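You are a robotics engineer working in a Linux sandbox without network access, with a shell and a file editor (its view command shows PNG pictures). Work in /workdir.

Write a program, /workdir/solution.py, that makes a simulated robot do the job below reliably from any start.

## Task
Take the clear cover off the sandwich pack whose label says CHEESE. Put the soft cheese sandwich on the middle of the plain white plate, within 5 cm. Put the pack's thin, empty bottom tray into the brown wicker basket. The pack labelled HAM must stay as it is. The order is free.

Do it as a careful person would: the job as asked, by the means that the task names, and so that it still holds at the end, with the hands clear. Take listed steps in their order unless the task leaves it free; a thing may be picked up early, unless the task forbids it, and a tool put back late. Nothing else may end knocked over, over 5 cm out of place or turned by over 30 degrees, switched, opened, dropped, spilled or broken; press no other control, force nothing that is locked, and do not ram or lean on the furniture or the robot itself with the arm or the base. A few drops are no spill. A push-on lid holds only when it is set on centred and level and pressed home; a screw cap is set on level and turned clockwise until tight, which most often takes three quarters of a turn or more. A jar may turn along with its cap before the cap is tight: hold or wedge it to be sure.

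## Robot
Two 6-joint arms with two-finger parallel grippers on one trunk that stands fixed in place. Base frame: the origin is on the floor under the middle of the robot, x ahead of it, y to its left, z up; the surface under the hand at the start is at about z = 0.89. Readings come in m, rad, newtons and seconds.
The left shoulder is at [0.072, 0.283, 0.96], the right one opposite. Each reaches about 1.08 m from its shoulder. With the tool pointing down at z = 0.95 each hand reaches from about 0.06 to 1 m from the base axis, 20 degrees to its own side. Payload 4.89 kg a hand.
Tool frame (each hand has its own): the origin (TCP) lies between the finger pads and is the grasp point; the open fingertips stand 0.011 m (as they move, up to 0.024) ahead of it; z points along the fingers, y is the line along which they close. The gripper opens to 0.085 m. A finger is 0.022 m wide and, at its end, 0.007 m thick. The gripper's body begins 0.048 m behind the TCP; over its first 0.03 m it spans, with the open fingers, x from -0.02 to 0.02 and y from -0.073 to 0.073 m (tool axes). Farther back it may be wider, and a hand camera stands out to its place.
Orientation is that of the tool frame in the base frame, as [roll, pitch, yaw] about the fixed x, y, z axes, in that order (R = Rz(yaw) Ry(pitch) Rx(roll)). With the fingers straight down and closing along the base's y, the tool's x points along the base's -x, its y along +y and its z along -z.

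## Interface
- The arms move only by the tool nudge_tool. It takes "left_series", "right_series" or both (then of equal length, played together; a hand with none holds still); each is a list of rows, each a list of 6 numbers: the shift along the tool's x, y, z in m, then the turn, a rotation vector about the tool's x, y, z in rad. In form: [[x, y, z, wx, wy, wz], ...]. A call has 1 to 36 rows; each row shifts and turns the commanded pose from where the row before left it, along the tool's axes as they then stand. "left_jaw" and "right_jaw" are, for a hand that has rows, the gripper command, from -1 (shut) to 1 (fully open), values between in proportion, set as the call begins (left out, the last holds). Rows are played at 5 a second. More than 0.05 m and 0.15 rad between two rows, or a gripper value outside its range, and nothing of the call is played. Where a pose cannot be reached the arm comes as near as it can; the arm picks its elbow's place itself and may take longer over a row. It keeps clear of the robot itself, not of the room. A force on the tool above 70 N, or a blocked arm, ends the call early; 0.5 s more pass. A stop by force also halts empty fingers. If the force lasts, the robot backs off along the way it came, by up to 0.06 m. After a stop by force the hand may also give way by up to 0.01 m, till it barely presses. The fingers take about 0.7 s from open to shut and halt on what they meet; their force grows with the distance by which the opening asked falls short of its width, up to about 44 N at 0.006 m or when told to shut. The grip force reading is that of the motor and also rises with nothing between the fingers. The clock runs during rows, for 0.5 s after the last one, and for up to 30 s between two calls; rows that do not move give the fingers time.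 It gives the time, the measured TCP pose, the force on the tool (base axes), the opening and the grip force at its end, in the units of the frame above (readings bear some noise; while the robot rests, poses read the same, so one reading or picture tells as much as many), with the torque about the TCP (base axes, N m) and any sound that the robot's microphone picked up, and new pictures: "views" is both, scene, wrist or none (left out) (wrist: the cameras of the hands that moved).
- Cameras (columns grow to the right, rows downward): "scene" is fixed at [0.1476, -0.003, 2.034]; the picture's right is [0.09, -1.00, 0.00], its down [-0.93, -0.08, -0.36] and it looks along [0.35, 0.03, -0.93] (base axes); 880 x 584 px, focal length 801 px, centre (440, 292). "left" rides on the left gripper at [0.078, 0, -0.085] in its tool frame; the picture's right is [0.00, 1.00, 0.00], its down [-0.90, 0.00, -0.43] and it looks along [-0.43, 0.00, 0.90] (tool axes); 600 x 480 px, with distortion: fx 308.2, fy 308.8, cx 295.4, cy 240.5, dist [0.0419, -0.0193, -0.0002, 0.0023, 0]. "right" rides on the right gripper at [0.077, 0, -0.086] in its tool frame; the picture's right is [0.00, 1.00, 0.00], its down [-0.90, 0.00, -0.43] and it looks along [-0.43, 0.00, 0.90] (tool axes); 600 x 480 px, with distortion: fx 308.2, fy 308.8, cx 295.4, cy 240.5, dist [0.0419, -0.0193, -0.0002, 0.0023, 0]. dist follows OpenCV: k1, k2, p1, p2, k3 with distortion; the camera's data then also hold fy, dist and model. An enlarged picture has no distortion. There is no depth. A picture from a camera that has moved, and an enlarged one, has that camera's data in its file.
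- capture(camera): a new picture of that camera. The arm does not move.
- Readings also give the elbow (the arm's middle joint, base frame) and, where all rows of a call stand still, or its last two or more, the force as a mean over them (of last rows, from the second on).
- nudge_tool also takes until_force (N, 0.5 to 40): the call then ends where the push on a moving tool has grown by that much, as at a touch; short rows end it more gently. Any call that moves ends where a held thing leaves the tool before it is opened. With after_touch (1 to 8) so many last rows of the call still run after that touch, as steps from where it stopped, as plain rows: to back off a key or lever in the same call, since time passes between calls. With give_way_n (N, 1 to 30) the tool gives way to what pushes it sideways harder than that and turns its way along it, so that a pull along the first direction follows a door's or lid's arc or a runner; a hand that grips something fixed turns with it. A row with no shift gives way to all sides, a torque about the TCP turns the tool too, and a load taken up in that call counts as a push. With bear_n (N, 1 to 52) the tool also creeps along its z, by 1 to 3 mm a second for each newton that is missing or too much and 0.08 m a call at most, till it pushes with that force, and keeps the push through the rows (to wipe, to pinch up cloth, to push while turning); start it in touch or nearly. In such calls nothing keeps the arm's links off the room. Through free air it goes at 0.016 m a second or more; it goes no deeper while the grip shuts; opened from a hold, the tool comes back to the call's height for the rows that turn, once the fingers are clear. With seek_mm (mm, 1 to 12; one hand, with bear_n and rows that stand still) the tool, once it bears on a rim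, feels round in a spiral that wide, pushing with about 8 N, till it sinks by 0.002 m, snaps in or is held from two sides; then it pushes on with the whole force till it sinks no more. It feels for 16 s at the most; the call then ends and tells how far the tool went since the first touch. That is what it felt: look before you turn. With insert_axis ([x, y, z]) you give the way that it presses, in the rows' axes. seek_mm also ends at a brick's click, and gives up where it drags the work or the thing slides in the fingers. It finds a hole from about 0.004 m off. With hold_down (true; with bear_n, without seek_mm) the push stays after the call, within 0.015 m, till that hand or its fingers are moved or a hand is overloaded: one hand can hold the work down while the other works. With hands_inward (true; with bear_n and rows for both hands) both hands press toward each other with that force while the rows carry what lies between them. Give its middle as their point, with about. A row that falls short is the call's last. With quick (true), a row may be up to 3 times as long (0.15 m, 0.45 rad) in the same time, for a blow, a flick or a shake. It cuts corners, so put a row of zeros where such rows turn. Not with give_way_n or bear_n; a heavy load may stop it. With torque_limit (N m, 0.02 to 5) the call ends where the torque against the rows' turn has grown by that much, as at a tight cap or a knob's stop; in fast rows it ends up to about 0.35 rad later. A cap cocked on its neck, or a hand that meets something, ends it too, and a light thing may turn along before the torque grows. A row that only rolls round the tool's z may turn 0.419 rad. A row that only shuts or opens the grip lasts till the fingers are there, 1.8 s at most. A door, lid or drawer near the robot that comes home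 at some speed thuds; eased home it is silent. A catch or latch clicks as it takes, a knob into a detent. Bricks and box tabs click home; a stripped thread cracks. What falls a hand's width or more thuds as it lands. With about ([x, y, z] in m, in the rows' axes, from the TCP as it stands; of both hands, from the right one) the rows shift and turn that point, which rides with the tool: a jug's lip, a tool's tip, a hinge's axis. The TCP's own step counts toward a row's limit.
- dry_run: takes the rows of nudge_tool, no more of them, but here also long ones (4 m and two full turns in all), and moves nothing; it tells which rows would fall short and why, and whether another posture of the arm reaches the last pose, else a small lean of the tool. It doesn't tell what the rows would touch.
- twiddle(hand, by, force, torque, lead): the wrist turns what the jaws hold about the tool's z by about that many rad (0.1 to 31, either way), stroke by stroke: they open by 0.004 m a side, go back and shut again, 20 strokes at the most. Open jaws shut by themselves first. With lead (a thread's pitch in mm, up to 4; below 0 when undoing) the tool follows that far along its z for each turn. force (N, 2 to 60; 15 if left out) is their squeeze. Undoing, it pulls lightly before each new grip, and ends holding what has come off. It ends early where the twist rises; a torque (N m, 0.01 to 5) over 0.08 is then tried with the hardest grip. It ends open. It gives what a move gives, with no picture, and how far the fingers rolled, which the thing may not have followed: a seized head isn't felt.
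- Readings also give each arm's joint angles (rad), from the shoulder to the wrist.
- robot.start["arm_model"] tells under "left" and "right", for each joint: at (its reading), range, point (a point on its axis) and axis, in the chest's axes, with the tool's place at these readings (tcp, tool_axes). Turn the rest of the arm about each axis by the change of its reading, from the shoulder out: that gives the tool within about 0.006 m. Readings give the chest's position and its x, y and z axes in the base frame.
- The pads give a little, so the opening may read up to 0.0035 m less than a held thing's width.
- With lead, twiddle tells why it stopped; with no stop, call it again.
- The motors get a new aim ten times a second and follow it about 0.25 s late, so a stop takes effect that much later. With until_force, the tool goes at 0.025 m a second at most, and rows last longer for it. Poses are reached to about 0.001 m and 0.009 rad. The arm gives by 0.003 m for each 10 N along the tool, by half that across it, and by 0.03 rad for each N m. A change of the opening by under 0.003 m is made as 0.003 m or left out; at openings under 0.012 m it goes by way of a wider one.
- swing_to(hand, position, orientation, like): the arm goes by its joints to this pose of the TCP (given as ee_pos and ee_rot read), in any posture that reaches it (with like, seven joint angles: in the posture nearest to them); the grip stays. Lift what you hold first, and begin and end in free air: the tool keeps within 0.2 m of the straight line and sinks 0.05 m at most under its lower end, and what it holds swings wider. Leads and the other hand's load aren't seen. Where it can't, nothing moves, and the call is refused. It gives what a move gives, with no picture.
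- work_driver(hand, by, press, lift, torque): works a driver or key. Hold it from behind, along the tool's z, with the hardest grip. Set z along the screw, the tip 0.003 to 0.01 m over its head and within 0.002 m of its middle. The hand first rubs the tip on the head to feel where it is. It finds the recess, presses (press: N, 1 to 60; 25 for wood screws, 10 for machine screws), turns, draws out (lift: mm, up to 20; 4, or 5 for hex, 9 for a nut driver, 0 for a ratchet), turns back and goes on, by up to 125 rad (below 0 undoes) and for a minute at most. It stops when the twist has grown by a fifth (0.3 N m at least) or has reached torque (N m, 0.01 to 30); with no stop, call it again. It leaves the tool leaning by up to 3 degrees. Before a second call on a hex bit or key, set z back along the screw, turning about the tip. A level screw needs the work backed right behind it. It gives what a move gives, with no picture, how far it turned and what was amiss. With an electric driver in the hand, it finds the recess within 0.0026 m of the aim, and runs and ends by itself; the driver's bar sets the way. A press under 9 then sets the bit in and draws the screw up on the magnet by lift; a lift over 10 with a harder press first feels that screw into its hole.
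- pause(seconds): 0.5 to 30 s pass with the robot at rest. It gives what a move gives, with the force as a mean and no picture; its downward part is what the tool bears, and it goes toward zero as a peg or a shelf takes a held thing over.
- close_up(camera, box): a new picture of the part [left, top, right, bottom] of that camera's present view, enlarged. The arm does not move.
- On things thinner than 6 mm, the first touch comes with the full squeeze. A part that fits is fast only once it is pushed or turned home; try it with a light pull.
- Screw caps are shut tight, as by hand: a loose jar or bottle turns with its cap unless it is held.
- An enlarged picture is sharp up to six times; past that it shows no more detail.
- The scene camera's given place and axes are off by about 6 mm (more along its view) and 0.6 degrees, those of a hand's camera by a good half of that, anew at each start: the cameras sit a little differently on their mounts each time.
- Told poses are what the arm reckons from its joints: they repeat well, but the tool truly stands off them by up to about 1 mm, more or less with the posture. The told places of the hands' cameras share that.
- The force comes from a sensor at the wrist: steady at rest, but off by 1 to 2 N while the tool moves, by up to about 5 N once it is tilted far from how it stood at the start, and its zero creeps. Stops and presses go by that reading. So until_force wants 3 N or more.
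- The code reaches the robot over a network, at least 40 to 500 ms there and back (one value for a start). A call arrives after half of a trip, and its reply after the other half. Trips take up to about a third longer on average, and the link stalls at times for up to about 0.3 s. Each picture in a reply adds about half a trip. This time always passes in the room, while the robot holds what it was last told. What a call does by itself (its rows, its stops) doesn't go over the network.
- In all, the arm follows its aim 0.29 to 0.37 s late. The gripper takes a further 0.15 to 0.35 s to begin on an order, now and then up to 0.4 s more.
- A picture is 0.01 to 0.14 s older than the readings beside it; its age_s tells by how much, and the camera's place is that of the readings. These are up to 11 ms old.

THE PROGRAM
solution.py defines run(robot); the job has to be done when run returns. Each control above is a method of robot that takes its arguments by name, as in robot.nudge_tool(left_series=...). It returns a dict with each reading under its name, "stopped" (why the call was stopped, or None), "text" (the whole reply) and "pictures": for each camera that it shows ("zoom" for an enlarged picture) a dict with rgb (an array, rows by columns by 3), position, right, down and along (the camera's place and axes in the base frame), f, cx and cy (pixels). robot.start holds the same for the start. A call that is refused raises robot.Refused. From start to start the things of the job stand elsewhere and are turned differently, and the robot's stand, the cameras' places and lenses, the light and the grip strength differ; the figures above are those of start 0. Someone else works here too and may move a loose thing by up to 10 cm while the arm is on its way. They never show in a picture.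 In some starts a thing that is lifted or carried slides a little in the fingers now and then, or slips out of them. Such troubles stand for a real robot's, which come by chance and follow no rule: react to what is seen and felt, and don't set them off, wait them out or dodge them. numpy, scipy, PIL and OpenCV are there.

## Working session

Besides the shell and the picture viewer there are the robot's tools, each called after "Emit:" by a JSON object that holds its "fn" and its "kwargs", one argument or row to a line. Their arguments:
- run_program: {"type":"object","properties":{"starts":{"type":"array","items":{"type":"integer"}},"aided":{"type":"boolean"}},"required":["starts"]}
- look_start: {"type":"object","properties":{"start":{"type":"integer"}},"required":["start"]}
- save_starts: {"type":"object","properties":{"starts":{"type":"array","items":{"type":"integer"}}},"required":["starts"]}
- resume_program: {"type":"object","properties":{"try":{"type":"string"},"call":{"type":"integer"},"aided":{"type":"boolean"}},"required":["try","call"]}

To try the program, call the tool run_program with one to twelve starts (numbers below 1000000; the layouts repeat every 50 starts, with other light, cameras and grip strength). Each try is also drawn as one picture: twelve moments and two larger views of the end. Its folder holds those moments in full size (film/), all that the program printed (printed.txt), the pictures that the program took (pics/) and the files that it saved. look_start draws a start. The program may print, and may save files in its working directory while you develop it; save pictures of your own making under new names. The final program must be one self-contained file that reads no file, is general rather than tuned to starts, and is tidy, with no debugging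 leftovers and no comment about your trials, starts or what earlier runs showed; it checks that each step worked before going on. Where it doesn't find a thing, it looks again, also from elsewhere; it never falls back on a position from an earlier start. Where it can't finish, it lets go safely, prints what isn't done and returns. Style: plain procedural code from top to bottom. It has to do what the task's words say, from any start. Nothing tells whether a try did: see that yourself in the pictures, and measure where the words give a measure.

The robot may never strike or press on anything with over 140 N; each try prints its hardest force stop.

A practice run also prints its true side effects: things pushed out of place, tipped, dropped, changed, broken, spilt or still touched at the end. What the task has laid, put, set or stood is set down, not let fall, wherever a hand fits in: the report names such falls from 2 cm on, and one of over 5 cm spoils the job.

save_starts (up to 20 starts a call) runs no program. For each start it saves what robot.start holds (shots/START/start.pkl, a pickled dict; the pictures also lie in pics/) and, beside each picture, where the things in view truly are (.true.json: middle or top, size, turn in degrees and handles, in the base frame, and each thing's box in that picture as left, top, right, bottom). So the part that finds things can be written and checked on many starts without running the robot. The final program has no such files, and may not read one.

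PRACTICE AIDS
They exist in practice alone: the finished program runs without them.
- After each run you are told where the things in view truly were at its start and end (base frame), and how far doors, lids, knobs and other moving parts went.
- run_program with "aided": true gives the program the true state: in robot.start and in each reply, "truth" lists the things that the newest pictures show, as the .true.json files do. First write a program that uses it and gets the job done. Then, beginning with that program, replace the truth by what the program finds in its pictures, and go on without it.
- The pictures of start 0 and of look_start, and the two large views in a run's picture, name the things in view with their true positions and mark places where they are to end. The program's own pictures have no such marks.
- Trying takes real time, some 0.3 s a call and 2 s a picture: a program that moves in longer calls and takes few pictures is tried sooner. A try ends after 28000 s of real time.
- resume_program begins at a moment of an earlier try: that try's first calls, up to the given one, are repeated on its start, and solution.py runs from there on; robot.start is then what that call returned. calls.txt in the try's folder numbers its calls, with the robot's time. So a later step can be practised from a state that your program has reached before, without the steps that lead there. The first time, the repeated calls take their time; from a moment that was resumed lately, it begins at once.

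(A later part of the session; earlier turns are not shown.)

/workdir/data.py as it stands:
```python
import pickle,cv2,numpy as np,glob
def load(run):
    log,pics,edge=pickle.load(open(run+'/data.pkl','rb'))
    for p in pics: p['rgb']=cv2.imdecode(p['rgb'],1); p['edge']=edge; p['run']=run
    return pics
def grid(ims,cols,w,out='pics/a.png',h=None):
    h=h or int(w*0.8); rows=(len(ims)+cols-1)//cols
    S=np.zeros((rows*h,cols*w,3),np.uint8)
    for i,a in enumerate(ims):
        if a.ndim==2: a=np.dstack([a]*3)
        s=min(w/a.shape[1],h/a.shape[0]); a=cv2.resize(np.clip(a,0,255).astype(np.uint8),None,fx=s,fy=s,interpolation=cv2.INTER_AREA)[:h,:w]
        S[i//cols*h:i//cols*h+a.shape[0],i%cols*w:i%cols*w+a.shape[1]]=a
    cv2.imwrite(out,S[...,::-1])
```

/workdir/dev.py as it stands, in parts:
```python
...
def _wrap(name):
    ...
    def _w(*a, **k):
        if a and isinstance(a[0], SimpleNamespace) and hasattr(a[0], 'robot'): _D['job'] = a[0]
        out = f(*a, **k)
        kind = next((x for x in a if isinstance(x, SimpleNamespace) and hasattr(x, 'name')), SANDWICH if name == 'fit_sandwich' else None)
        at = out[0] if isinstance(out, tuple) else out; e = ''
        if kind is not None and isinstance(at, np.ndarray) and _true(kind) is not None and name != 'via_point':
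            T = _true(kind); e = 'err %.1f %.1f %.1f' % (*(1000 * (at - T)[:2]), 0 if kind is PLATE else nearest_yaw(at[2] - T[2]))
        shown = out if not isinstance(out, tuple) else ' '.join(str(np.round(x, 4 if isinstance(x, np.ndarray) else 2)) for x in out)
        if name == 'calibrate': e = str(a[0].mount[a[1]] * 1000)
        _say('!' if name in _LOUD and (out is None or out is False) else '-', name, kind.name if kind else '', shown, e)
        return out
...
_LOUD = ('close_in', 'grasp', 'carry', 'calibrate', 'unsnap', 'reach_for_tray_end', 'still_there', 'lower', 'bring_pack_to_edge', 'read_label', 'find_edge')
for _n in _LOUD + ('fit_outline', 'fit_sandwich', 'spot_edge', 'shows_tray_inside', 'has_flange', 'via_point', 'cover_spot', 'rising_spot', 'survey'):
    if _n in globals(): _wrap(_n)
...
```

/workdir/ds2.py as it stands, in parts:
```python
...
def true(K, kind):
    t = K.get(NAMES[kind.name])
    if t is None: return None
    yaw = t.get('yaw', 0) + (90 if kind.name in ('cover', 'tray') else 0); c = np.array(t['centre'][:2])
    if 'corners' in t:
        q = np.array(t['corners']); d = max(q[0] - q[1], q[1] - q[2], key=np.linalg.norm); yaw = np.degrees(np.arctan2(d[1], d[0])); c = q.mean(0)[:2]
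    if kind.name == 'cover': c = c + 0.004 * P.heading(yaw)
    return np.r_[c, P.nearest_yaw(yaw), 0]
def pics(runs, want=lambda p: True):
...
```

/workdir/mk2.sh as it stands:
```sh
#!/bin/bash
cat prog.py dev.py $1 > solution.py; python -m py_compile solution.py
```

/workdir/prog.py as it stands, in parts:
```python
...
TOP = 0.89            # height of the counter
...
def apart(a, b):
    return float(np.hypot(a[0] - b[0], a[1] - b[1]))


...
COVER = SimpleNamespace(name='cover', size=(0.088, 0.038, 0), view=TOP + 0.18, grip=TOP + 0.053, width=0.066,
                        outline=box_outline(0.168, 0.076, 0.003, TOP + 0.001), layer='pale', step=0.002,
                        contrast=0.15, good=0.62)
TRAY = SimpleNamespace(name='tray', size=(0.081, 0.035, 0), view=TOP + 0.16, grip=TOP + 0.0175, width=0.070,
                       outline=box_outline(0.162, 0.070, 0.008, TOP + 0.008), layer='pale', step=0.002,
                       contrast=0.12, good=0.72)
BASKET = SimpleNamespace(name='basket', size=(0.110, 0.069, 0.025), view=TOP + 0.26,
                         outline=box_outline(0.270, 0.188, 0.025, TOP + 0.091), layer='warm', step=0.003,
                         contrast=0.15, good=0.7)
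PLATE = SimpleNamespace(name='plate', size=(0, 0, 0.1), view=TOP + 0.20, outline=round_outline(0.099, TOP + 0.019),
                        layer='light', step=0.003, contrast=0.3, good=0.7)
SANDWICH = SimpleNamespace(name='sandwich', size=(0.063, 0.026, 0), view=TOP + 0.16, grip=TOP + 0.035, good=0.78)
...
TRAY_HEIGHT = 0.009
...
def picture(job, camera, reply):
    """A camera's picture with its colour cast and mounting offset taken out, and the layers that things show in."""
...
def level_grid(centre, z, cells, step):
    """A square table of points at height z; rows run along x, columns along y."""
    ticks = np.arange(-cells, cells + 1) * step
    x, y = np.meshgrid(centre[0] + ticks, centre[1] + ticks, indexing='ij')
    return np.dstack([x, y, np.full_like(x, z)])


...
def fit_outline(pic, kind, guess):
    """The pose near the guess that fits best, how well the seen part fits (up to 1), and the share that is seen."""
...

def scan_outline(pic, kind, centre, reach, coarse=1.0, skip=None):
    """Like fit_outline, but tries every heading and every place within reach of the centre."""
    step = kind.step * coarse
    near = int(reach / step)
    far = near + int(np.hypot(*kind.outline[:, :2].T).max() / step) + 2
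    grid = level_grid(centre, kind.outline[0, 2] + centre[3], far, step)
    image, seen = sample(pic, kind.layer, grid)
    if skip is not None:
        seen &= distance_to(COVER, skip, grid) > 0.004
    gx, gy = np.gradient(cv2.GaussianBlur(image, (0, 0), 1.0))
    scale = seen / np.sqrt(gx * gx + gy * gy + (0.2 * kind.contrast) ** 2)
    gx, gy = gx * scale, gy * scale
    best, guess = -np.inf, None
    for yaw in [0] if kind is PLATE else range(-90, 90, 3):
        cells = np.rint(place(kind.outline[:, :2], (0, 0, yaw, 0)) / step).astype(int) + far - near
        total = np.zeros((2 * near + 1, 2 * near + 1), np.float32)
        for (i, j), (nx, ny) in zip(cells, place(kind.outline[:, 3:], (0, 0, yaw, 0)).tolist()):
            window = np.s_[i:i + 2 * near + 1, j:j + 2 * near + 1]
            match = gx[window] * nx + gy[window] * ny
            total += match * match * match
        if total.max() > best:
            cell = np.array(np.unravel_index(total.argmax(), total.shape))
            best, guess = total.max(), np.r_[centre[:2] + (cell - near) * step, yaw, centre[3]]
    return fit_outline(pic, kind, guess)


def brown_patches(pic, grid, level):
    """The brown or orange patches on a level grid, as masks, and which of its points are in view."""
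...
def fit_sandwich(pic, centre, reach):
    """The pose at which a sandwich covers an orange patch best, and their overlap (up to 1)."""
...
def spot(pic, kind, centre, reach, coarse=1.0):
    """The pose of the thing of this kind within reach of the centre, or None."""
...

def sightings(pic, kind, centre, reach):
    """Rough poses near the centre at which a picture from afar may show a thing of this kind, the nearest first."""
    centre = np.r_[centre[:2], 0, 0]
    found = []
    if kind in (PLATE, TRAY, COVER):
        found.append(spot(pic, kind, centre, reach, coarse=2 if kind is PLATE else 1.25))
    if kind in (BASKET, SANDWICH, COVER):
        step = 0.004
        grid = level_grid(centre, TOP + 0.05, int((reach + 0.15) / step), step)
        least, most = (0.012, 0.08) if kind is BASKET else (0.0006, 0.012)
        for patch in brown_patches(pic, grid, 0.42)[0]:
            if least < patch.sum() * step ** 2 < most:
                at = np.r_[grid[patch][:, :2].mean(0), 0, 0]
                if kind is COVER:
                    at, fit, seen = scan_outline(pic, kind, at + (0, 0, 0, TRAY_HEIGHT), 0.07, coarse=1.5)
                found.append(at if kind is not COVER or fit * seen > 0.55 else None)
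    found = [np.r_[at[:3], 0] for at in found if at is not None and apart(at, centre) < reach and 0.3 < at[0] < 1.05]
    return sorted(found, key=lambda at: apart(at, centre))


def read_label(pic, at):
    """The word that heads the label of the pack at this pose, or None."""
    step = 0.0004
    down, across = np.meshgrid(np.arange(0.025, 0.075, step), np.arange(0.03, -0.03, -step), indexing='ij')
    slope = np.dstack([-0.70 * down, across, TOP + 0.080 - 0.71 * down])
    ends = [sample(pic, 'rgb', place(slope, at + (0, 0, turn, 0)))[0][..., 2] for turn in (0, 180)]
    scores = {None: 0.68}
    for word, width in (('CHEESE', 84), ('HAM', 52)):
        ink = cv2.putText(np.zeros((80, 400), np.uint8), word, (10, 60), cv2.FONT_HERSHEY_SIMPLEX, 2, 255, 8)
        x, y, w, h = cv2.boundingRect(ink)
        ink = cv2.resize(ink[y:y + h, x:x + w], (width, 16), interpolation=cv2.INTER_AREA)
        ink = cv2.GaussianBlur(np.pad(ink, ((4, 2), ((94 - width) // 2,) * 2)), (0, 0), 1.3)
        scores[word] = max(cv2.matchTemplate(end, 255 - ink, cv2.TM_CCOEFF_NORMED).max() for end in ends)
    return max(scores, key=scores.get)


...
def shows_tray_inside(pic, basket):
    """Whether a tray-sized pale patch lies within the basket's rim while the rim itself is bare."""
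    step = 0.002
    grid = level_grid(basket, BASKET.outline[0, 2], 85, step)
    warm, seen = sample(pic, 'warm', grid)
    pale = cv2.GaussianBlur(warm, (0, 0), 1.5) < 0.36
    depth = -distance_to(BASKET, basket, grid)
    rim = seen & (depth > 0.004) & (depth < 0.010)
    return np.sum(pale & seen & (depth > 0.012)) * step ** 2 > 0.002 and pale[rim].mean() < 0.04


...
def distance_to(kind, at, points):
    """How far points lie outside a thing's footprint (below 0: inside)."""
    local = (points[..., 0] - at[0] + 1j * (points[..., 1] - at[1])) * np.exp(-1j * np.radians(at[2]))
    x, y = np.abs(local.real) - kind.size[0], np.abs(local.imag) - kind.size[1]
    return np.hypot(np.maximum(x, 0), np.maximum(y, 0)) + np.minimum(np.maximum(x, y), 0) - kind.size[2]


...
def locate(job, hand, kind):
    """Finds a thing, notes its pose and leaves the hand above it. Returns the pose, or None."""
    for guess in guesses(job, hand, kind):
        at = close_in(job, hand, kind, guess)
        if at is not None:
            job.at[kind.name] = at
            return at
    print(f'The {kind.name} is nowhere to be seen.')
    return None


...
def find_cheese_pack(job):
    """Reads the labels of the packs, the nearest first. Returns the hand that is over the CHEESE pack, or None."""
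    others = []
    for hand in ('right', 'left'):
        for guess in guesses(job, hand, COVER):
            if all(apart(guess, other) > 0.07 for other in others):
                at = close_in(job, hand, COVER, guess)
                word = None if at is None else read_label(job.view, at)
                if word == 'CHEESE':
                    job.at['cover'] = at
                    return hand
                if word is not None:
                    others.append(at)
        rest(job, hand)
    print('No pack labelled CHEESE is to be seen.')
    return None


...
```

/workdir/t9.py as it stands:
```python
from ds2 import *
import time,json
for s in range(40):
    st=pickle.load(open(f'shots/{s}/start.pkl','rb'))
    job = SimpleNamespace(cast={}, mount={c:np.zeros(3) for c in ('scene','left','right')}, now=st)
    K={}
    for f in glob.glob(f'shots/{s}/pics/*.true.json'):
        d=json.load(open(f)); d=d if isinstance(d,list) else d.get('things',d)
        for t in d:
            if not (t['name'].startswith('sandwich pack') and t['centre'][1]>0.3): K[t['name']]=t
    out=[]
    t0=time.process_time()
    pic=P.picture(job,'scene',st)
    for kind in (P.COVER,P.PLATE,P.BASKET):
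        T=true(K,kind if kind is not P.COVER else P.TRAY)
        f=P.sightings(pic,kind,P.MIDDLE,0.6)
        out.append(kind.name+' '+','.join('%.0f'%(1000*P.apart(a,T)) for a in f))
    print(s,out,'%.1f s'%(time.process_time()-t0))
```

View /workdir/pics/a.png

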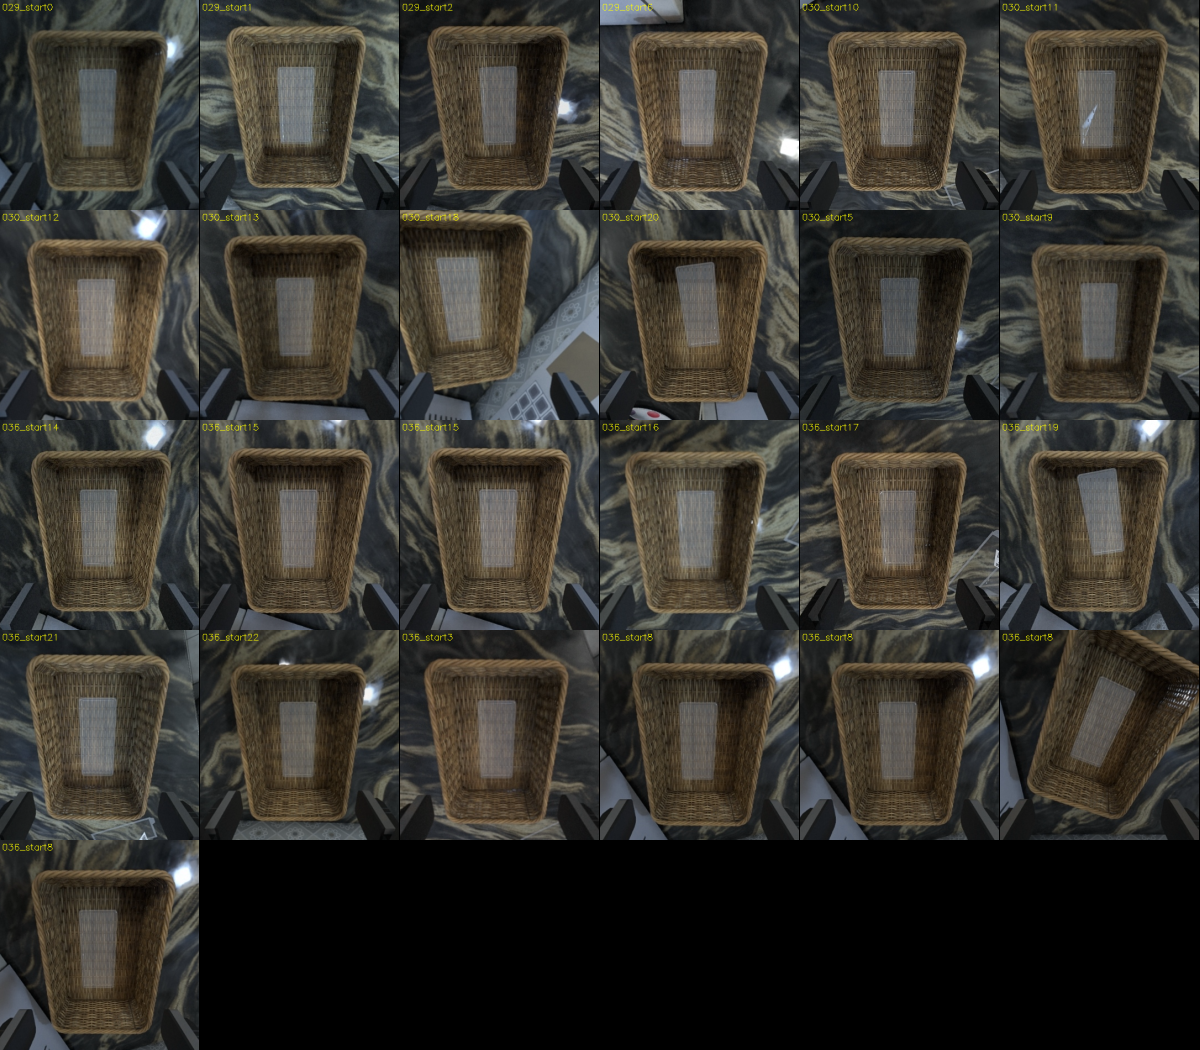

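```bash
cd /workdir; cat > t12.py <<'EOF'
from ds2 import *
import time,sys
rs=np.random.RandomState(0)
kind={'cover':P.COVER,'basket':P.BASKET,'plate':P.PLATE}[sys.argv[1]]
def want(p):
    if p['cam']=='scene' or not ('close_in' in p['tag'] or 'calibrate' in p['tag']): return False
    T=true(p['K'],kind)
    p['mount']=None
    return T is not None and P.apart(T,p['position'])<0.13 and abs(p['position'][2]-0.085-kind.view)<0.02 and p['n']<(18 if kind is not P.PLATE else 28)
for p in pics(sys.argv[2:], want):
    T=true(p['K'],kind); T[3]=0.009 if kind is P.COVER else 0
    g=T+np.r_[rs.randn(2)*0.01,0,0]
    out=[]
    t0=time.process_time()
    for dz in (0,-0.009,0.009):
        at,fit,seen=P.scan_outline(p,kind,g+(0,0,0,dz),0.14)
        out.append((fit,at))
    b=max(out,key=lambda o:o[0]); at=b[1]
    print(p['run'],p['n'],' '.join('%.2f'%o[0] for o in out),'best %.2f err %.1f %.1f lift %.1f'%(b[0],*(1000*(at-T)[[0,1,3]])),'%.1fs'%(time.process_time()-t0),'<<<' if b[0]>out[0][0]+0.05 else '')
EOF
python t12.py cover '036_*' > a.out & python t12.py basket '036_*' > b.out; wait; awk '{print $7}' a.out | sort -n | head -20 | xargs; grep '<<<' a.out; wc -l a.out; sort -k7,7n a.out | head; echo;  grep '<<<' b.out; sort -k7,7n b.out | head -5; for s in 8 15; do grep 'calibrate cover' runs/0*_start$s/log.txt; grep -B4 'close_in basket None' runs/036_start$s/log.txt | grep fit_out; done
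```

```text
0.70 0.77 0.77 0.77 0.77 0.77 0.77 0.77 0.77 0.77 0.77 0.78 0.78 0.78 0.78 0.78 0.79 0.79 0.79 0.79
036_start4 2 0.53 0.50 0.91 best 0.91 err -5.3 -3.3 lift 12.3 0.2s <<<
036_start4 5 0.59 0.47 0.89 best 0.89 err -5.3 -2.9 lift 12.5 0.2s <<<
036_start4 6 0.60 0.52 0.77 best 0.77 err -4.3 1.6 lift 10.2 0.2s <<<
036_start4 7 0.65 0.65 0.79 best 0.79 err -0.5 -6.2 lift 11.6 0.2s <<<
036_start4 8 0.66 0.45 0.88 best 0.88 err -4.4 -3.0 lift 11.6 0.2s <<<
72 a.out
036_start14 2 0.69 0.70 0.69 best 0.70 err -1.8 0.9 lift 0.2 0.2s 
036_start15 6 0.77 0.53 0.77 best 0.77 err -1.1 1.3 lift 5.3 0.2s 
036_start15 7 0.77 0.65 0.77 best 0.77 err -3.3 -3.0 lift 5.7 0.2s 
036_start16 7 0.77 0.61 0.77 best 0.77 err 0.2 -1.6 lift 4.2 0.2s 
036_start17 6 0.77 0.77 0.64 best 0.77 err 0.1 1.6 lift -7.4 0.2s 
036_start22 6 0.77 0.77 0.65 best 0.77 err 0.6 3.6 lift -4.8 0.2s 
036_start23 6 0.77 0.77 0.77 best 0.77 err -5.1 0.3 lift -6.6 0.2s 
036_start3 13 0.77 0.54 0.77 best 0.77 err -3.6 -0.3 lift 7.1 0.2s 
036_start3 8 0.77 0.51 0.77 best 0.77 err -3.9 -0.1 lift 7.0 0.2s 
036_start4 6 0.60 0.52 0.77 best 0.77 err -4.3 1.6 lift 10.2 0.2s <<<

036_start4 12 0.68 0.95 0.96 best 0.96 err -3.9 -3.5 lift 12.1 0.2s <<<
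036_start16 11 0.92 0.92 0.92 best 0.92 err -0.4 -2.8 lift 5.0 0.2s 
036_start16 12 0.92 0.64 0.92 best 0.92 err 0.3 -2.3 lift 4.6 0.2s 
036_start15 12 0.94 0.64 0.94 best 0.94 err -0.0 -0.3 lift 8.8 0.2s 
036_start15 13 0.94 0.90 0.93 best 0.94 err -0.3 -0.2 lift 8.7 0.2s 
036_start15 14 0.94 0.65 0.94 best 0.94 err -0.1 -0.2 lift 8.6 0.2s 
runs/030_start8/log.txt:  6   16.0 - calibrate cover True [-1.1421 -2.8259  7.2371]
runs/036_start8/log.txt:  8   21.7 - calibrate cover True [-8.2017 -0.2166 -5.2152]
 14   35.0 - fit_outline basket [  0.7982  -0.482  -23.4667   0.0027] 0.69 0.92 err 4.2 -12.0 -0.5
 15   36.5 - fit_outline basket [  0.7981  -0.4817 -23.4769   0.0034] 0.69 0.9 err 4.1 -11.7 -0.5
 96  245.0 - fit_outline basket [  0.7994  -0.483  -23.3183   0.0014] 0.69 0.9 err 5.4 -13.0 -0.3
 97  246.5 - fit_outline basket [  0.7988  -0.4831 -23.3699   0.0015] 0.67 0.9 err 4.8 -13.1 -0.4
  8   18.7 - calibrate cover True [-1.5798  2.6069 -5.7144]
 14   30.5 - fit_outline basket [  0.7735  -0.3698 -66.1926   0.0142] 0.95 0.88 err -1.5 -0.8 0.8
 15   31.7 - fit_outline basket [  0.7761  -0.3818 -65.8167   0.0026] 0.66 0.92 err 1.1 -12.8 1.2
```

```bash
cd /workdir; python - <<'EOF'
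s=open('prog.py').read()
def rep(a,b,n=1):
    global s
    assert s.count(a)>=1,a
    s=s.replace(a,b)
rep('''def scan_outline(pic, kind, centre, reach, coarse=1.0, skip=None):
    """Like fit_outline, but tries every heading and every place within reach of the centre."""''','''def rough_outline(pic, kind, centre, reach, coarse, skip):
    """Of every heading and every place within reach of the centre, the one where edges follow the outline best."""''')
rep('''    return fit_outline(pic, kind, guess)

''','''    return guess


def scan_outline(pic, kind, centre, reach, coarse=1.0, skip=None):
    """Like fit_outline, for a thing that is only known to be within reach of the centre and at about its height."""
    starts = [rough_outline(pic, kind, centre + (0, 0, 0, lift), reach, coarse, skip) for lift in (0, -0.009, 0.009)]
    return max((fit_outline(pic, kind, start) for start in starts), key=lambda found: found[1] * found[2])

''')
rep("contrast=0.15, good=0.62)","contrast=0.15, good=0.68)")
rep("contrast=0.15, good=0.7)","contrast=0.15, good=0.78)")
rep('''    centre = np.r_[centre[:2], 0, 0]
    found = []''','''    lift = TRAY_HEIGHT if kind is COVER else 0.0
    centre = np.r_[centre[:2], 0, lift]
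    found = []''')
rep('''                at = np.r_[grid[patch][:, :2].mean(0), 0, 0]
                if kind is COVER:
                    at, fit, seen = scan_outline(pic, kind, at + (0, 0, 0, TRAY_HEIGHT), 0.07, coarse=1.5)
                found.append(at if kind is not COVER or fit * seen > 0.55 else None)
    found = [np.r_[at[:3], 0] for''','''                at = np.r_[grid[patch][:, :2].mean(0), 0, lift]
                found.append(spot(pic, kind, at, 0.07, coarse=1.5) if kind is COVER else at)
    found = [np.r_[at[:3], lift] for''')
rep('''            job.at[kind.name] = at
            return at
    print''','''            job.at[kind.name] = np.r_[at[:3], guess[3]]
            return at
    print''')
rep('''                    job.at['cover'] = at
''','''                    job.at['cover'] = np.r_[at[:3], TRAY_HEIGHT]
''')
rep('''        if at is not None:
            job.at[kind.name] = at


def calib''','''        if at is not None:
            job.at[kind.name] = np.r_[at[:3], 0]


def calib''')
rep('''    pale = cv2.GaussianBlur(warm, (0, 0), 1.5) < 0.36
    depth = -distance_to(BASKET, basket, grid)
    rim = seen & (depth > 0.004) & (depth < 0.010)
''','''    depth = -distance_to(BASKET, basket, grid)
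    rim = seen & (depth > 0.004) & (depth < 0.010)
    pale = cv2.GaussianBlur(warm, (0, 0), 1.5) < 0.55 * np.median(warm[rim])
''')
open('prog.py','w').write(s)
s=open('dev.py').read()
s=s.replace("_LOUD + ('fit_outline',","_LOUD + ('scan_outline',")
s=s.replace("        if name == 'calibrate'","        if name == 'still_there':\n            _p = picture(a[0], a[1], a[0].now); _f = (fit_sandwich(_p, a[3], 0.03) if kind is SANDWICH else fit_outline(_p, kind, a[3])); e = 'fit %.2f off %s' % (_f[1], (_f[0] - a[3]) * (1000, 1000, 1, 1000))\n        if name == 'calibrate'")
open('dev.py','w').write(s)
EOF
python t9.py; ./mk2.sh
```

```text
0 ['cover 8,8', 'plate 2', 'basket 127'] 2.2 s
1 ['cover 13,606,606', 'plate 12', 'basket 12'] 2.4 s
2 ['cover 12,608,608', 'plate 10', 'basket 10'] 2.9 s
3 ['cover 2,3,593', 'plate 4', 'basket 16'] 2.7 s
4 ['cover 15,15,589', 'plate 12', 'basket 19'] 2.8 s
5 ['cover 4,5,590', 'plate 7', 'basket 23'] 2.6 s
6 ['cover 19,569,570', 'plate 23', 'basket 29'] 2.6 s
7 ['cover 7,600,600', 'plate 5', 'basket 16'] 2.9 s
8 ['cover 598,599', 'plate 11', 'basket 25'] 2.6 s
9 ['cover 12,590,591', 'plate 12', 'basket 22'] 2.5 s
10 ['cover 6,600,602', 'plate 6', 'basket 10'] 2.7 s
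11 ['cover 12,16', 'plate 26', 'basket 20'] 2.4 s
12 ['cover 10,595,595', 'plate 8', 'basket 1'] 2.5 s
13 ['cover 10,598,600', 'plate 6', 'basket 19'] 2.5 s
14 ['cover 24,620,621', 'plate 21', 'basket 13'] 2.8 s
15 ['cover 6,6,603', 'plate 4', 'basket 13'] 2.4 s
16 ['cover 583,585', 'plate 12', 'basket 17'] 2.4 s
17 ['cover 7,595,595', 'plate 8', 'basket 27'] 2.5 s
18 ['cover 10,605,607', 'plate ', 'basket 28'] 2.3 s
19 ['cover 9,9', 'plate 16', 'basket 63'] 2.3 s
20 ['cover 591', 'plate 15', 'basket 3'] 2.4 s
21 ['cover 10,587,587', 'plate 14', 'basket 22'] 2.4 s
22 ['cover 10,10,593', 'plate 12', 'basket 18'] 2.3 s
23 ['cover ', 'plate 3', 'basket 18'] 2.3 s
24 ['cover 13,607,607', 'plate 10', 'basket 22'] 2.8 s
25 ['cover 584,584', 'plate 13', 'basket 24'] 2.6 s
26 ['cover 9,598,599', 'plate 8', 'basket 1'] 2.5 s
27 ['cover 594,596', 'plate 12', 'basket 1'] 2.2 s
28 ['cover 14,582,587', 'plate 16', 'basket 25'] 2.6 s
29 ['cover 8,588,588', 'plate ', 'basket 19'] 2.8 s
30 ['cover 4,602,605', 'plate 2', 'basket 72'] 2.3 s
31 ['cover 11,11,603', 'plate 10', 'basket 2'] 2.6 s
32 ['cover 5,593,597', 'plate 9', 'basket 16'] 2.6 s
33 ['cover 5,592,594', 'plate 8', 'basket 1'] 2.3 s
34 ['cover 12,12,591', 'plate 13', 'basket 24'] 2.5 s
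35 ['cover 9,9', 'plate 17', 'basket 22'] 2.5 s
36 ['cover 8,8', 'plate 6', 'basket 4'] 2.4 s
37 ['cover 1,1,592', 'plate 9', 'basket 23'] 2.6 s
38 ['cover 6,6,587', 'plate 9', 'basket 21'] 2.7 s
39 ['cover 13,13,591', 'plate 13', 'basket 4'] 2.6 s
```

```bash
cd /workdir; python - <<'EOF'
s=open('prog.py').read()
old=s[s.index("def sightings("):s.index("def read_label(")]
new='''def sightings(pic, kind, centre, reach):
    """Rough poses near the centre at which a picture from afar may show a thing of this kind, the nearest first."""
    lift = TRAY_HEIGHT if kind is COVER else 0.0
    centre = np.r_[centre[:2], 0, lift]
    found = []
    if kind in (BASKET, SANDWICH, COVER):
        step = 0.004
        grid = level_grid(centre, TOP + 0.05, int((reach + 0.15) / step), step)
        least, most = (0.012, 0.08) if kind is BASKET else (0.0006, 0.012)
        found = [np.r_[grid[patch][:, :2].mean(0), 0, lift] for patch in brown_patches(pic, grid, 0.42)[0]
                 if least < patch.sum() * step ** 2 < most]
    if kind is COVER:
        fits = [scan_outline(pic, kind, at, 0.07, coarse=1.5) for at in found]
        found = [at for at, fit, seen in fits if fit * seen > 0.55]
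    if kind in (PLATE, TRAY, COVER):
        found.append(spot(pic, kind, centre, reach, coarse=2 if kind is PLATE else 1.25))
    found = [np.r_[at[:3], lift] for at in found if at is not None and apart(at, centre) < reach and 0.3 < at[0] < 1.05]
    return sorted(found, key=lambda at: apart(at, centre))


'''
s=s.replace(old,new)
open('prog.py','w').write(s)
EOF
python t9.py | grep -v "cover [0-9]\{1,2\}[,']"; ./mk2.sh
```

```text
8 ['cover 598,599', 'plate 11', 'basket 25'] 2.7 s
20 ['cover 591', 'plate 15', 'basket 3'] 2.8 s
```

Emit:
{"fn": "run_program", "kwargs": {
  "starts": [4,7,23,24,25,26,27,28,29,30,31,32],
  "aided": true
}}

```text
start 4: the program ran to its end; ended at 187 s after 80 calls; force stops 0; side effects: none; picture: runs/037_start4/film.png
truly, at the start (base frame, m): sandwich pack middle [0.67, -0.05, 0.894], turned -90.0 degrees; cheese sandwich middle [0.669, -0.051, 0.915]; side plate middle [0.56, 0.4, 0.9], turned -121.0 degrees; wicker basket middle [0.781, -0.329, 0.939], turned 168.0 degrees; sandwich pack cover middle [0.666, -0.05, 0.939], turned -90.0 degrees
truly, at the end (base frame, m): sandwich pack middle [0.782, -0.33, 0.9], turned -102.0 degrees; cheese sandwich middle [0.565, 0.399, 0.918]; side plate middle [0.56, 0.4, 0.9], turned -121.0 degrees; wicker basket middle [0.781, -0.329, 0.939], turned 168.0 degrees; fork middle [0.627, -0.691, 0.907], turned -37.0 degrees; fork middle [0.608, -0.715, 0.903], turned -34.0 degrees; spotted plate middle [0.6, -0.75, 0.899], turned -90.0 degrees
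truly, parts that move: microwave door turns from 0 (shut) to 98 (open) degrees: 0 at the start, 0 to 0 on the way, 0 at the end; top drawer slides from 0 (shut) to 380 (open) mm: 0 at the start, 0 to 0 on the way, 0 at the end
The job is done.

start 7: the program ran to its end; ended at 201 s after 89 calls; force stops 0; side effects: none; picture: runs/037_start7/film.png
truly, at the start (base frame, m): sandwich pack middle [0.57, -0.1, 0.894], turned -90.0 degrees; cheese sandwich middle [0.569, -0.1, 0.915]; side plate middle [0.65, 0.072, 0.9], turned 83.0 degrees; wicker basket middle [0.66, -0.319, 0.939], turned 48.0 degrees; sandwich pack cover middle [0.566, -0.1, 0.939], turned -90.0 degrees; sandwich pack cover middle [0.706, 0.485, 0.939], turned -96.0 degrees
truly, at the end (base frame, m): sandwich pack middle [0.661, -0.321, 0.9], turned -41.0 degrees; cheese sandwich middle [0.654, 0.072, 0.918]; side plate middle [0.65, 0.072, 0.9], turned 83.0 degrees; wicker basket middle [0.66, -0.319, 0.939], turned 48.0 degrees; fork middle [0.527, -0.741, 0.907], turned -37.0 degrees; sandwich pack cover middle [0.706, 0.485, 0.939], turned -96.0 degrees; mug middle [0.67, 0.615, 0.937], turned -140.0 degrees; fork middle [0.509, -0.765, 0.903], turned -34.0 degrees; ham sandwich middle [0.71, 0.485, 0.916]; sandwich pack middle [0.71, 0.485, 0.894], turned -96.0 degrees; spotted plate middle [0.5, -0.8, 0.899], turned -90.0 degrees
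truly, parts that move: microwave door turns from 0 (shut) to 98 (open) degrees: 0 at the start, 0 to 0 on the way, 0 at the end
The job is done.

start 23: the program ran to its end; ended at 200 s after 78 calls; force stops 0; side effects: none; picture: runs/037_start23/film.png
truly, at the start (base frame, m): sandwich pack middle [0.57, -0.05, 0.894], turned -90.0 degrees; cheese sandwich middle [0.569, -0.05, 0.915]; side plate middle [0.493, 0.353, 0.9], turned -76.0 degrees; wicker basket middle [0.784, -0.263, 0.939], turned -113.0 degrees; sandwich pack cover middle [0.566, -0.05, 0.939], turned -90.0 degrees
truly, at the end (base frame, m): sandwich pack middle [0.784, -0.263, 0.9], turned -23.0 degrees; cheese sandwich middle [0.497, 0.354, 0.918]; side plate middle [0.493, 0.353, 0.9], turned -76.0 degrees; wicker basket middle [0.784, -0.263, 0.939], turned -113.0 degrees; fork middle [0.527, -0.691, 0.907], turned -37.0 degrees; fork middle [0.509, -0.715, 0.903], turned -34.0 degrees; spotted plate middle [0.5, -0.75, 0.899], turned -90.0 degrees; sandwich pack cover middle [0.706, 0.535, 0.939], turned -96.0 degrees; ham sandwich middle [0.71, 0.535, 0.916]; microwave door middle [0.675, -0.752, 1.043], turned to 0.0 degrees (shut 0.0, open 98.0); mug middle [0.67, 0.665, 0.937], turned -140.0 degrees; sandwich pack middle [0.71, 0.535, 0.894], turned -96.0 degrees
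truly, parts that move: microwave door turns from 0 (shut) to 98 (open) degrees: 0 at the start, 0 to 0 on the way, 0 at the end; top drawer slides from 0 (shut) to 380 (open) mm: 0 at the start, 0 to 0 on the way, 0 at the end
The job is done.

start 24: the program ran to its end; ended at 245 s after 99 calls; force stops 0; side effects: none; picture: runs/037_start24/film.png
truly, at the start (base frame, m): sandwich pack middle [0.62, -0.1, 0.894], turned -90.0 degrees; cheese sandwich middle [0.619, -0.1, 0.915]; side plate middle [0.672, 0.093, 0.9], turned -129.0 degrees; wicker basket middle [0.911, -0.37, 0.939], turned -61.0 degrees; sandwich pack cover middle [0.616, -0.1, 0.939], turned -90.0 degrees
truly, at the end (base frame, m): sandwich pack middle [0.912, -0.373, 0.9], turned -151.0 degrees; cheese sandwich middle [0.676, 0.094, 0.918]; side plate middle [0.672, 0.093, 0.9], turned -129.0 degrees; wicker basket middle [0.911, -0.37, 0.939], turned -61.0 degrees; fork middle [0.577, -0.741, 0.907], turned -37.0 degrees; fork middle [0.559, -0.765, 0.903], turned -34.0 degrees; mug middle [0.72, 0.615, 0.937], turned -140.0 degrees; sandwich pack cover middle [0.756, 0.485, 0.939], turned -96.0 degrees; spotted plate middle [0.55, -0.8, 0.899], turned -90.0 degrees; ham sandwich middle [0.76, 0.485, 0.916]
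The job is done.

start 25: the program ran to its end; ended at 195 s after 78 calls; force stops 0; side effects: none; picture: runs/037_start25/film.png
truly, at the start (base frame, m): sandwich pack middle [0.67, -0.1, 0.894], turned -90.0 degrees; cheese sandwich middle [0.669, -0.101, 0.915]; side plate middle [0.689, 0.154, 0.9], turned -14.0 degrees; wicker basket middle [0.861, -0.413, 0.939], turned -106.0 degrees; sandwich pack cover middle [0.666, -0.1, 0.939], turned -90.0 degrees
truly, at the end (base frame, m): sandwich pack middle [0.861, -0.413, 0.9], turned -16.0 degrees; cheese sandwich middle [0.692, 0.154, 0.918]; side plate middle [0.689, 0.154, 0.9], turned -14.0 degrees; wicker basket middle [0.861, -0.413, 0.939], turned -106.0 degrees; fork middle [0.627, -0.741, 0.907], turned -37.0 degrees; fork middle [0.608, -0.765, 0.903], turned -34.0 degrees
truly, parts that move: microwave door turns from 0 (shut) to 98 (open) degrees: 0 at the start, 0 to 0 on the way, 0 at the end
The job is done.

start 26: the program ran to its end; ended at 208 s after 78 calls; force stops 0; side effects: none; picture: runs/037_start26/film.png
truly, at the start (base frame, m): sandwich pack middle [0.67, -0.05, 0.894], turned -90.0 degrees; cheese sandwich middle [0.669, -0.05, 0.915]; side plate middle [0.784, 0.159, 0.9], turned -114.0 degrees; wicker basket middle [0.712, -0.328, 0.939], turned -8.0 degrees
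truly, at the end (base frame, m): sandwich pack middle [0.713, -0.331, 0.9], turned -99.0 degrees; cheese sandwich middle [0.788, 0.16, 0.918]; side plate middle [0.784, 0.159, 0.9], turned -113.0 degrees; wicker basket middle [0.712, -0.328, 0.939], turned -9.0 degrees; fork middle [0.627, -0.691, 0.907], turned -37.0 degrees; fork middle [0.609, -0.715, 0.903], turned -34.0 degrees; spotted plate middle [0.6, -0.75, 0.899], turned -90.0 degrees
truly, parts that move: microwave door turns from 0 (shut) to 98 (open) degrees: 0 at the start, 0 to 0 on the way, 0 at the end
The job is done.

start 27: the program ran to its end; ended at 198 s after 79 calls; force stops 0; side effects: none; picture: runs/037_start27/film.png
truly, at the start (base frame, m): sandwich pack middle [0.57, -0.05, 0.894], turned -90.0 degrees; cheese sandwich middle [0.569, -0.051, 0.915]; side plate middle [0.584, 0.24, 0.9], turned 132.0 degrees; wicker basket middle [0.685, -0.271, 0.939], turned 128.0 degrees; sandwich pack cover middle [0.706, 0.535, 0.939], turned -96.0 degrees; ham sandwich middle [0.71, 0.535, 0.916]; sandwich pack middle [0.71, 0.535, 0.894], turned -96.0 degrees; mug middle [0.67, 0.665, 0.937], turned -140.0 degrees; sandwich pack cover middle [0.566, -0.05, 0.939], turned -90.0 degrees; tumbler middle [0.87, 0.51, 0.936], turned -90.0 degrees; still water bottle middle [0.85, 0.63, 0.996], turned -90.0 degrees
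truly, at the end (base frame, m): sandwich pack middle [0.686, -0.271, 0.9], turned -142.0 degrees; cheese sandwich middle [0.587, 0.239, 0.918]; side plate middle [0.584, 0.24, 0.9], turned 132.0 degrees; wicker basket middle [0.685, -0.271, 0.939], turned 128.0 degrees; fork middle [0.527, -0.691, 0.907], turned -37.0 degrees; fork middle [0.508, -0.715, 0.903], turned -34.0 degrees; spotted plate middle [0.5, -0.75, 0.899], turned -90.0 degrees; sandwich pack cover middle [0.706, 0.535, 0.939], turned -96.0 degrees; ham sandwich middle [0.71, 0.535, 0.916]; microwave door middle [0.675, -0.752, 1.043], turned to 0.0 degrees (shut 0.0, open 98.0); mug middle [0.67, 0.665, 0.937], turned -140.0 degrees; sandwich pack middle [0.71, 0.535, 0.894], turned -96.0 degrees
truly, parts that move: microwave door turns from 0 (shut) to 98 (open) degrees: 0 at the start, 0 to 0 on the way, 0 at the end
The job is done.

start 28: the program ran to its end; ended at 232 s after 99 calls; force stops 0; side effects: none; picture: runs/037_start28/film.png
truly, at the start (base frame, m): sandwich pack middle [0.62, -0.1, 0.894], turned -90.0 degrees; cheese sandwich middle [0.619, -0.1, 0.915]; side plate middle [0.636, 0.173, 0.9], turned 121.0 degrees; wicker basket middle [0.808, -0.44, 0.939], turned 9.0 degrees; sandwich pack cover middle [0.616, -0.1, 0.939], turned -90.0 degrees
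truly, at the end (base frame, m): sandwich pack middle [0.81, -0.441, 0.9], turned -81.0 degrees; cheese sandwich middle [0.639, 0.172, 0.918]; side plate middle [0.636, 0.173, 0.9], turned 121.0 degrees; wicker basket middle [0.808, -0.44, 0.939], turned 9.0 degrees; fork middle [0.577, -0.741, 0.907], turned -37.0 degrees; fork middle [0.559, -0.765, 0.903], turned -34.0 degrees; mug middle [0.72, 0.615, 0.937], turned -140.0 degrees; sandwich pack cover middle [0.756, 0.485, 0.939], turned -96.0 degrees; spotted plate middle [0.55, -0.8, 0.899], turned -90.0 degrees; ham sandwich middle [0.76, 0.485, 0.916]
truly, parts that move: microwave door turns from 0 (shut) to 98 (open) degrees: 0 at the start, 0 to 0 on the way, 0 at the end
The job is done.

start 29: the program ran to its end; ended at 191 s after 81 calls; force stops 0; side effects: none; picture: runs/037_start29/film.png
truly, at the start (base frame, m): sandwich pack middle [0.62, -0.05, 0.894], turned -90.0 degrees; cheese sandwich middle [0.619, -0.051, 0.915]; side plate middle [0.565, 0.175, 0.9], turned 168.0 degrees; wicker basket middle [0.875, -0.262, 0.939], turned -15.0 degrees; sandwich pack cover middle [0.616, -0.05, 0.939], turned -90.0 degrees
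truly, at the end (base frame, m): sandwich pack middle [0.876, -0.261, 0.9], turned -105.0 degrees; cheese sandwich middle [0.568, 0.174, 0.918]; side plate middle [0.565, 0.175, 0.9], turned 168.0 degrees; wicker basket middle [0.875, -0.262, 0.939], turned -15.0 degrees; fork middle [0.577, -0.691, 0.907], turned -37.0 degrees; fork middle [0.558, -0.715, 0.903], turned -34.0 degrees; spotted plate middle [0.55, -0.75, 0.899], turned -90.0 degrees; sandwich pack cover middle [0.756, 0.535, 0.939], turned -96.0 degrees; ham sandwich middle [0.76, 0.535, 0.916]
The job is done.

start 30: the program ran to its end; ended at 206 s after 76 calls; force stops 0; side effects: none; picture: runs/037_start30/film.png
truly, at the start (base frame, m): sandwich pack middle [0.62, -0.1, 0.894], turned -90.0 degrees; cheese sandwich middle [0.619, -0.101, 0.915]; side plate middle [0.673, 0.198, 0.9], turned -142.0 degrees; wicker basket middle [0.671, -0.377, 0.939], turned -178.0 degrees; sandwich pack cover middle [0.616, -0.1, 0.939], turned -90.0 degrees
truly, at the end (base frame, m): sandwich pack middle [0.673, -0.375, 0.9], turned -88.0 degrees; cheese sandwich middle [0.676, 0.197, 0.918]; side plate middle [0.673, 0.198, 0.9], turned -142.0 degrees; wicker basket middle [0.671, -0.377, 0.939], turned -178.0 degrees; fork middle [0.577, -0.741, 0.907], turned -37.0 degrees; fork middle [0.558, -0.765, 0.903], turned -34.0 degrees; mug middle [0.72, 0.615, 0.937], turned -140.0 degrees; sandwich pack cover middle [0.756, 0.485, 0.939], turned -96.0 degrees; spotted plate middle [0.55, -0.8, 0.899], turned -90.0 degrees; ham sandwich middle [0.76, 0.485, 0.916]
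truly, parts that move: microwave door turns from 0 (shut) to 98 (open) degrees: 0 at the start, 0 to 0 on the way, 0 at the end
The job is done.

start 31: the program ran to its end; ended at 204 s after 79 calls; force stops 0; side effects: none; picture: runs/037_start31/film.png
truly, at the start (base frame, m): sandwich pack middle [0.67, -0.05, 0.894], turned -90.0 degrees; cheese sandwich middle [0.669, -0.05, 0.915]; side plate middle [0.672, 0.199, 0.9], turned -78.0 degrees; wicker basket middle [0.695, -0.37, 0.939], turned -144.0 degrees; sandwich pack cover middle [0.666, -0.05, 0.939], turned -90.0 degrees
truly, at the end (base frame, m): sandwich pack middle [0.696, -0.37, 0.9], turned -54.0 degrees; cheese sandwich middle [0.676, 0.199, 0.918]; side plate middle [0.672, 0.199, 0.9], turned -78.0 degrees; wicker basket middle [0.695, -0.37, 0.939], turned -144.0 degrees; fork middle [0.627, -0.691, 0.907], turned -37.0 degrees; fork middle [0.609, -0.715, 0.903], turned -34.0 degrees; spotted plate middle [0.6, -0.75, 0.899], turned -90.0 degrees
truly, parts that move: microwave door turns from 0 (shut) to 98 (open) degrees: 0 at the start, 0 to 0 on the way, 0 at the end
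The job is done.

start 32: the program ran to its end; ended at 184 s after 78 calls; force stops 0; side effects: none; picture: runs/037_start32/film.png
truly, at the start (base frame, m): sandwich pack middle [0.57, -0.1, 0.894], turned -90.0 degrees; cheese sandwich middle [0.569, -0.101, 0.915]; side plate middle [0.474, 0.114, 0.9], turned -36.0 degrees; wicker basket middle [0.615, -0.445, 0.939], turned 157.0 degrees; sandwich pack cover middle [0.566, -0.1, 0.939], turned -90.0 degrees
truly, at the end (base frame, m): sandwich pack middle [0.615, -0.447, 0.9], turned -114.0 degrees; cheese sandwich middle [0.477, 0.112, 0.918]; side plate middle [0.474, 0.114, 0.9], turned -36.0 degrees; wicker basket middle [0.615, -0.445, 0.939], turned 157.0 degrees; fork middle [0.527, -0.741, 0.907], turned -37.0 degrees; sandwich pack cover middle [0.706, 0.485, 0.939], turned -96.0 degrees; mug middle [0.67, 0.615, 0.937], turned -140.0 degrees; fork middle [0.508, -0.765, 0.903], turned -34.0 degrees; ham sandwich middle [0.71, 0.485, 0.916]; sandwich pack middle [0.71, 0.485, 0.894], turned -96.0 degrees; spotted plate middle [0.5, -0.8, 0.899], turned -90.0 degrees; microwave door middle [0.675, -0.802, 1.043], turned to 0.0 degrees (shut 0.0, open 98.0)
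truly, parts that move: microwave door turns from 0 (shut) to 98 (open) degrees: 0 at the start, 0 to 0 on the way, 0 at the end
The job is done.
```

```bash
cd /workdir; cat > bang.sh <<'EOF'
#!/bin/bash
for d in $(ls -dv runs/$1_start*); do echo == $d; grep '!' $d/log.txt | grep -v 'heard: pop' | sed 's/stopped in row/row/; s/; the commanded.*th//' | cut -c1-230; done
EOF
chmod +x bang.sh; ./bang.sh 037
```

```text
== runs/037_start4
== runs/037_start7
== runs/037_start23
== runs/037_start24
 71  181.3 ! move<carry<put_tray_in_basket L [0.3794, 0.4791, 1.1515] 0.0853 0.1 R [0.4952, -0.3011, 1.0018] 0.0636 0.0 row 10 (right hand): the held thing left the tool
 71  181.3 ! carry  False 
 81  203.6 ! move<carry<put_tray_in_basket L [0.3792, 0.4791, 1.1515] 0.0853 0.0 R [0.6401, -0.328, 1.0504] 0.0636 0.0 row 11 (right hand): the held thing left the toolud
 81  203.6 ! carry  False 
== runs/037_start25
== runs/037_start26
== runs/037_start27
== runs/037_start28
 71  172.2 ! move<carry<put_tray_in_basket L [0.381, 0.4794, 1.1507] 0.0846 0.0 R [0.4931, -0.2624, 0.9334] 0.0644 0.1 row 7 (right hand): the held thing left the toole
 71  172.2 ! carry  False 
 81  193.9 ! move<carry<put_tray_in_basket L [0.3808, 0.4796, 1.1508] 0.0846 0.0 R [0.601, -0.2957, 1.0495] 0.0644 0.0 row 10 (right hand): the held thing left the toolud
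 81  193.9 ! carry  False 
== runs/037_start29
== runs/037_start30
== runs/037_start31
== runs/037_start32
```

```bash
cd /workdir; ls runs | awk -F_ '{print $1}' | uniq -c | xargs; grep -il 'left the tool' runs/0[012]*/printed.txt runs/0[012]*/log.txt 2>/dev/null | xargs; python - <<'EOF'
import pickle,glob
for r in sorted(glob.glob('runs/0[012]*/data.pkl')):
    if r.startswith('runs/029'): continue
    try: log=pickle.load(open(r,'rb'))[0]
    except Exception as e: print(r,e); continue
    for l in log:
        t=str(l)
        if 'left the tool' in t: print(r,t[:260].replace('\n',' '))
EOF
for r in 02[0-6]; do for f in runs/${r}_*/printed.txt; do echo $f; head -c 600 $f; done; done
```

```text
1 002 1 004 1 005 1 006 1 007 1 008 6 009 4 010 1 011 1 012 1 013 1 014 1 015 1 016 1 017 1 018 1 019 3 020 2 021 1 022 1 023 1 024 1 025 1 026 8 027 6 028 4 029 12 030 1 031 1 032 1 033 1 034 1 035 12 036 12 037
runs/015_start18/printed.txt runs/016_start7/printed.txt runs/029_start1/log.txt runs/029_start2/log.txt
runs/010_start6/data.pkl {'clock': 100.2, 'K': {'sandwich pack': {'name': 'sandwich pack', 'centre': [0.621, -0.328, 0.894], 'size': [0.07, 0.162, 0.009], 'yaw': -37.0, 'tilt': 0, 'foot_top_z': [0.89, 0.899]}, 'cheese sandwich': {'name': 'cheese sandwich', 'centre': [0.835, 0.131, 0.9
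runs/010_start7/data.pkl {'clock': 96.8, 'K': {'sandwich pack': {'name': 'sandwich pack', 'centre': [0.634, -0.331, 0.9], 'size': [0.07, 0.162, 0.009], 'yaw': 128.0, 'tilt': 180, 'foot_top_z': [0.896, 0.905]}, 'cheese sandwich': {'name': 'cheese sandwich', 'centre': [0.65, 0.072, 0.91
runs/027_start20/data.pkl {'clock': 121.4, 'K': {'sandwich pack': {'name': 'sandwich pack', 'centre': [0.525, -0.32, 0.894], 'size': [0.07, 0.162, 0.009], 'yaw': -55.0, 'tilt': 0, 'foot_top_z': [0.89, 0.899]}, 'cheese sandwich': {'name': 'cheese sandwich', 'centre': [0.743, 0.15, 0.918
runs/020_start18/printed.txt
-186  -185  -187  -186  -185  -184  -185  -185  -184  -186  -187  -185  -186  -185  -186  -184  -186  -186  -185  -185  -186  -184  -185  -185  -186  -185  -185  -184  -185  -185  -185  -184  -185  -185  -186  -186  -187  -183  -185  -185  runs/020_start6/printed.txt
-58  -58  -58  -58  -59  -58  -58  -59  -58  -58  -59  -59  -58  -58  -59  -59  -59  -58  -58  -58  -59  -58  -58  -58  -58  -59  -59  -58  -58  -59  -58  -58  -58  -59  -59  -59  -58  -59  -58  -58  runs/020_start7/printed.txt
-186  LOSTruns/021_start18/printed.txt
5.5 [ 0.67  -0.1    0.953] [ -0.   1. -59.] 0 0.0851 0.0 0.1  []
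7.7 [ 0.67  -0.1    0.953] [ -0.   0. -59.] 0 0.066 19.8 2.0  []
9.5 [ 0.67 -0.1   1.08] [ -0.   0. -58.] 0 0.066 19.8 -1.0  []
13.1 [ 0.56 -0.42  1.08] [ -0.   0. -58.] 1 0.066 19.9 -1.1  []
16.3 [ 0.45 -0.12  1.08] [ -1.  -0. -58.] 0 0.066 19.6 -0.7  []
runs/021_start7/printed.txt
4.2 [ 0.57  -0.1    0.952] [ -0.  -0. -58.] 0 0.0852 0.0 -0.3  []
6.3 [ 0.57  -0.1    0.953] [ -0.   0. -59.] 0 0.066 35.7 -0.1  []
7.8 [ 0.569 -0.1    1.08 ] [  0.  -0. -58.] 0 0.066 35.7 -1.4  []
10.7 [ 0.561 -0.42   1.08 ] [ -0.  -0. -58.] 0 0.066 35.3 -1.2  []
13.6 [ 0.45  -0.12   1.081] [  1.  -0. -58.] 0 0.066 36.1 -1.4  []
runs/022_start0/printed.txt

W 0 step 0.03 f 43.6: 13 12 13 13 13 13 12 13 12 12 12 12 
W 0 step 0.008 f 43.2: 13 13 13 13 13 12 13 13 13 13 13 13 
W 0 step 0.03 f 43.5: 13 13 13 13 13 13 13 12 12 13 12 12 
W 0 step 0.008 f 43.5: 13 13 12 12 13 13 13 12 13 13 12 13 
W 0 step 0.03 f 43.9: 13 13 13 13 13 13 13 13 13 13 13 13 
W 0 step 0.008 f 43.5: 13 13 12 13 13 13 13 13 13 13 13 13 runs/023_start6/printed.txt

W 0 step 0.03 f 23.8: 14 14 14 14 14 14 13 14 13 14 13 14 
W 0 step 0.008 f 9.2: 62 62 62 62 62 62 62 62 66 62 62 62 
W 0 step 0.03 f 23.6: 18 17 63 LOST
W 0 step 0.008 f 24.0: 13 12 63 LOST
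W 0 step 0.03 f 24.0: 13 19 18 19 63 LOST
W 0 step 0.008 f 23.0: 13 16 16 64 LOSTruns/024_start18/printed.txt

W 0 step 0.03 f 19.8: 15 15 15 15 15 15 15 15 15 62 LOST
W 0 step 0.008 f 19.8: 13 12 17 16 16 17 63 LOST
W 0 step 0.03 f 20.6: 12 13 12 13 12 12 16 16 16 64 LOST
W 0 step 0.008 f 19.7: 12 12 12 13 12 16 62 LOST
W 0 step 0.03 f 19.9: 13 13 12 13 15 15 15 15 15 15 15 64 LOST
W 0 step 0.008 f 19.9: 13 12 18 18 18 63 LOSTruns/025_start0/printed.txt

 sandwich pack W 0.0675 f 17.6: 13 13 13 14 13 13 13 13 13 13 14 13 13 14 13 13 13 13 13 13 13 13 13 13 13 13 14 13 13 13 13 14 13 13 13 13 13 13 13 13 13 13 13 13 13 13 13 13 12 13 runs/026_start6/printed.txt

 sandwich pack cover W 0 f 23.6: 13 14 62 LOST
```

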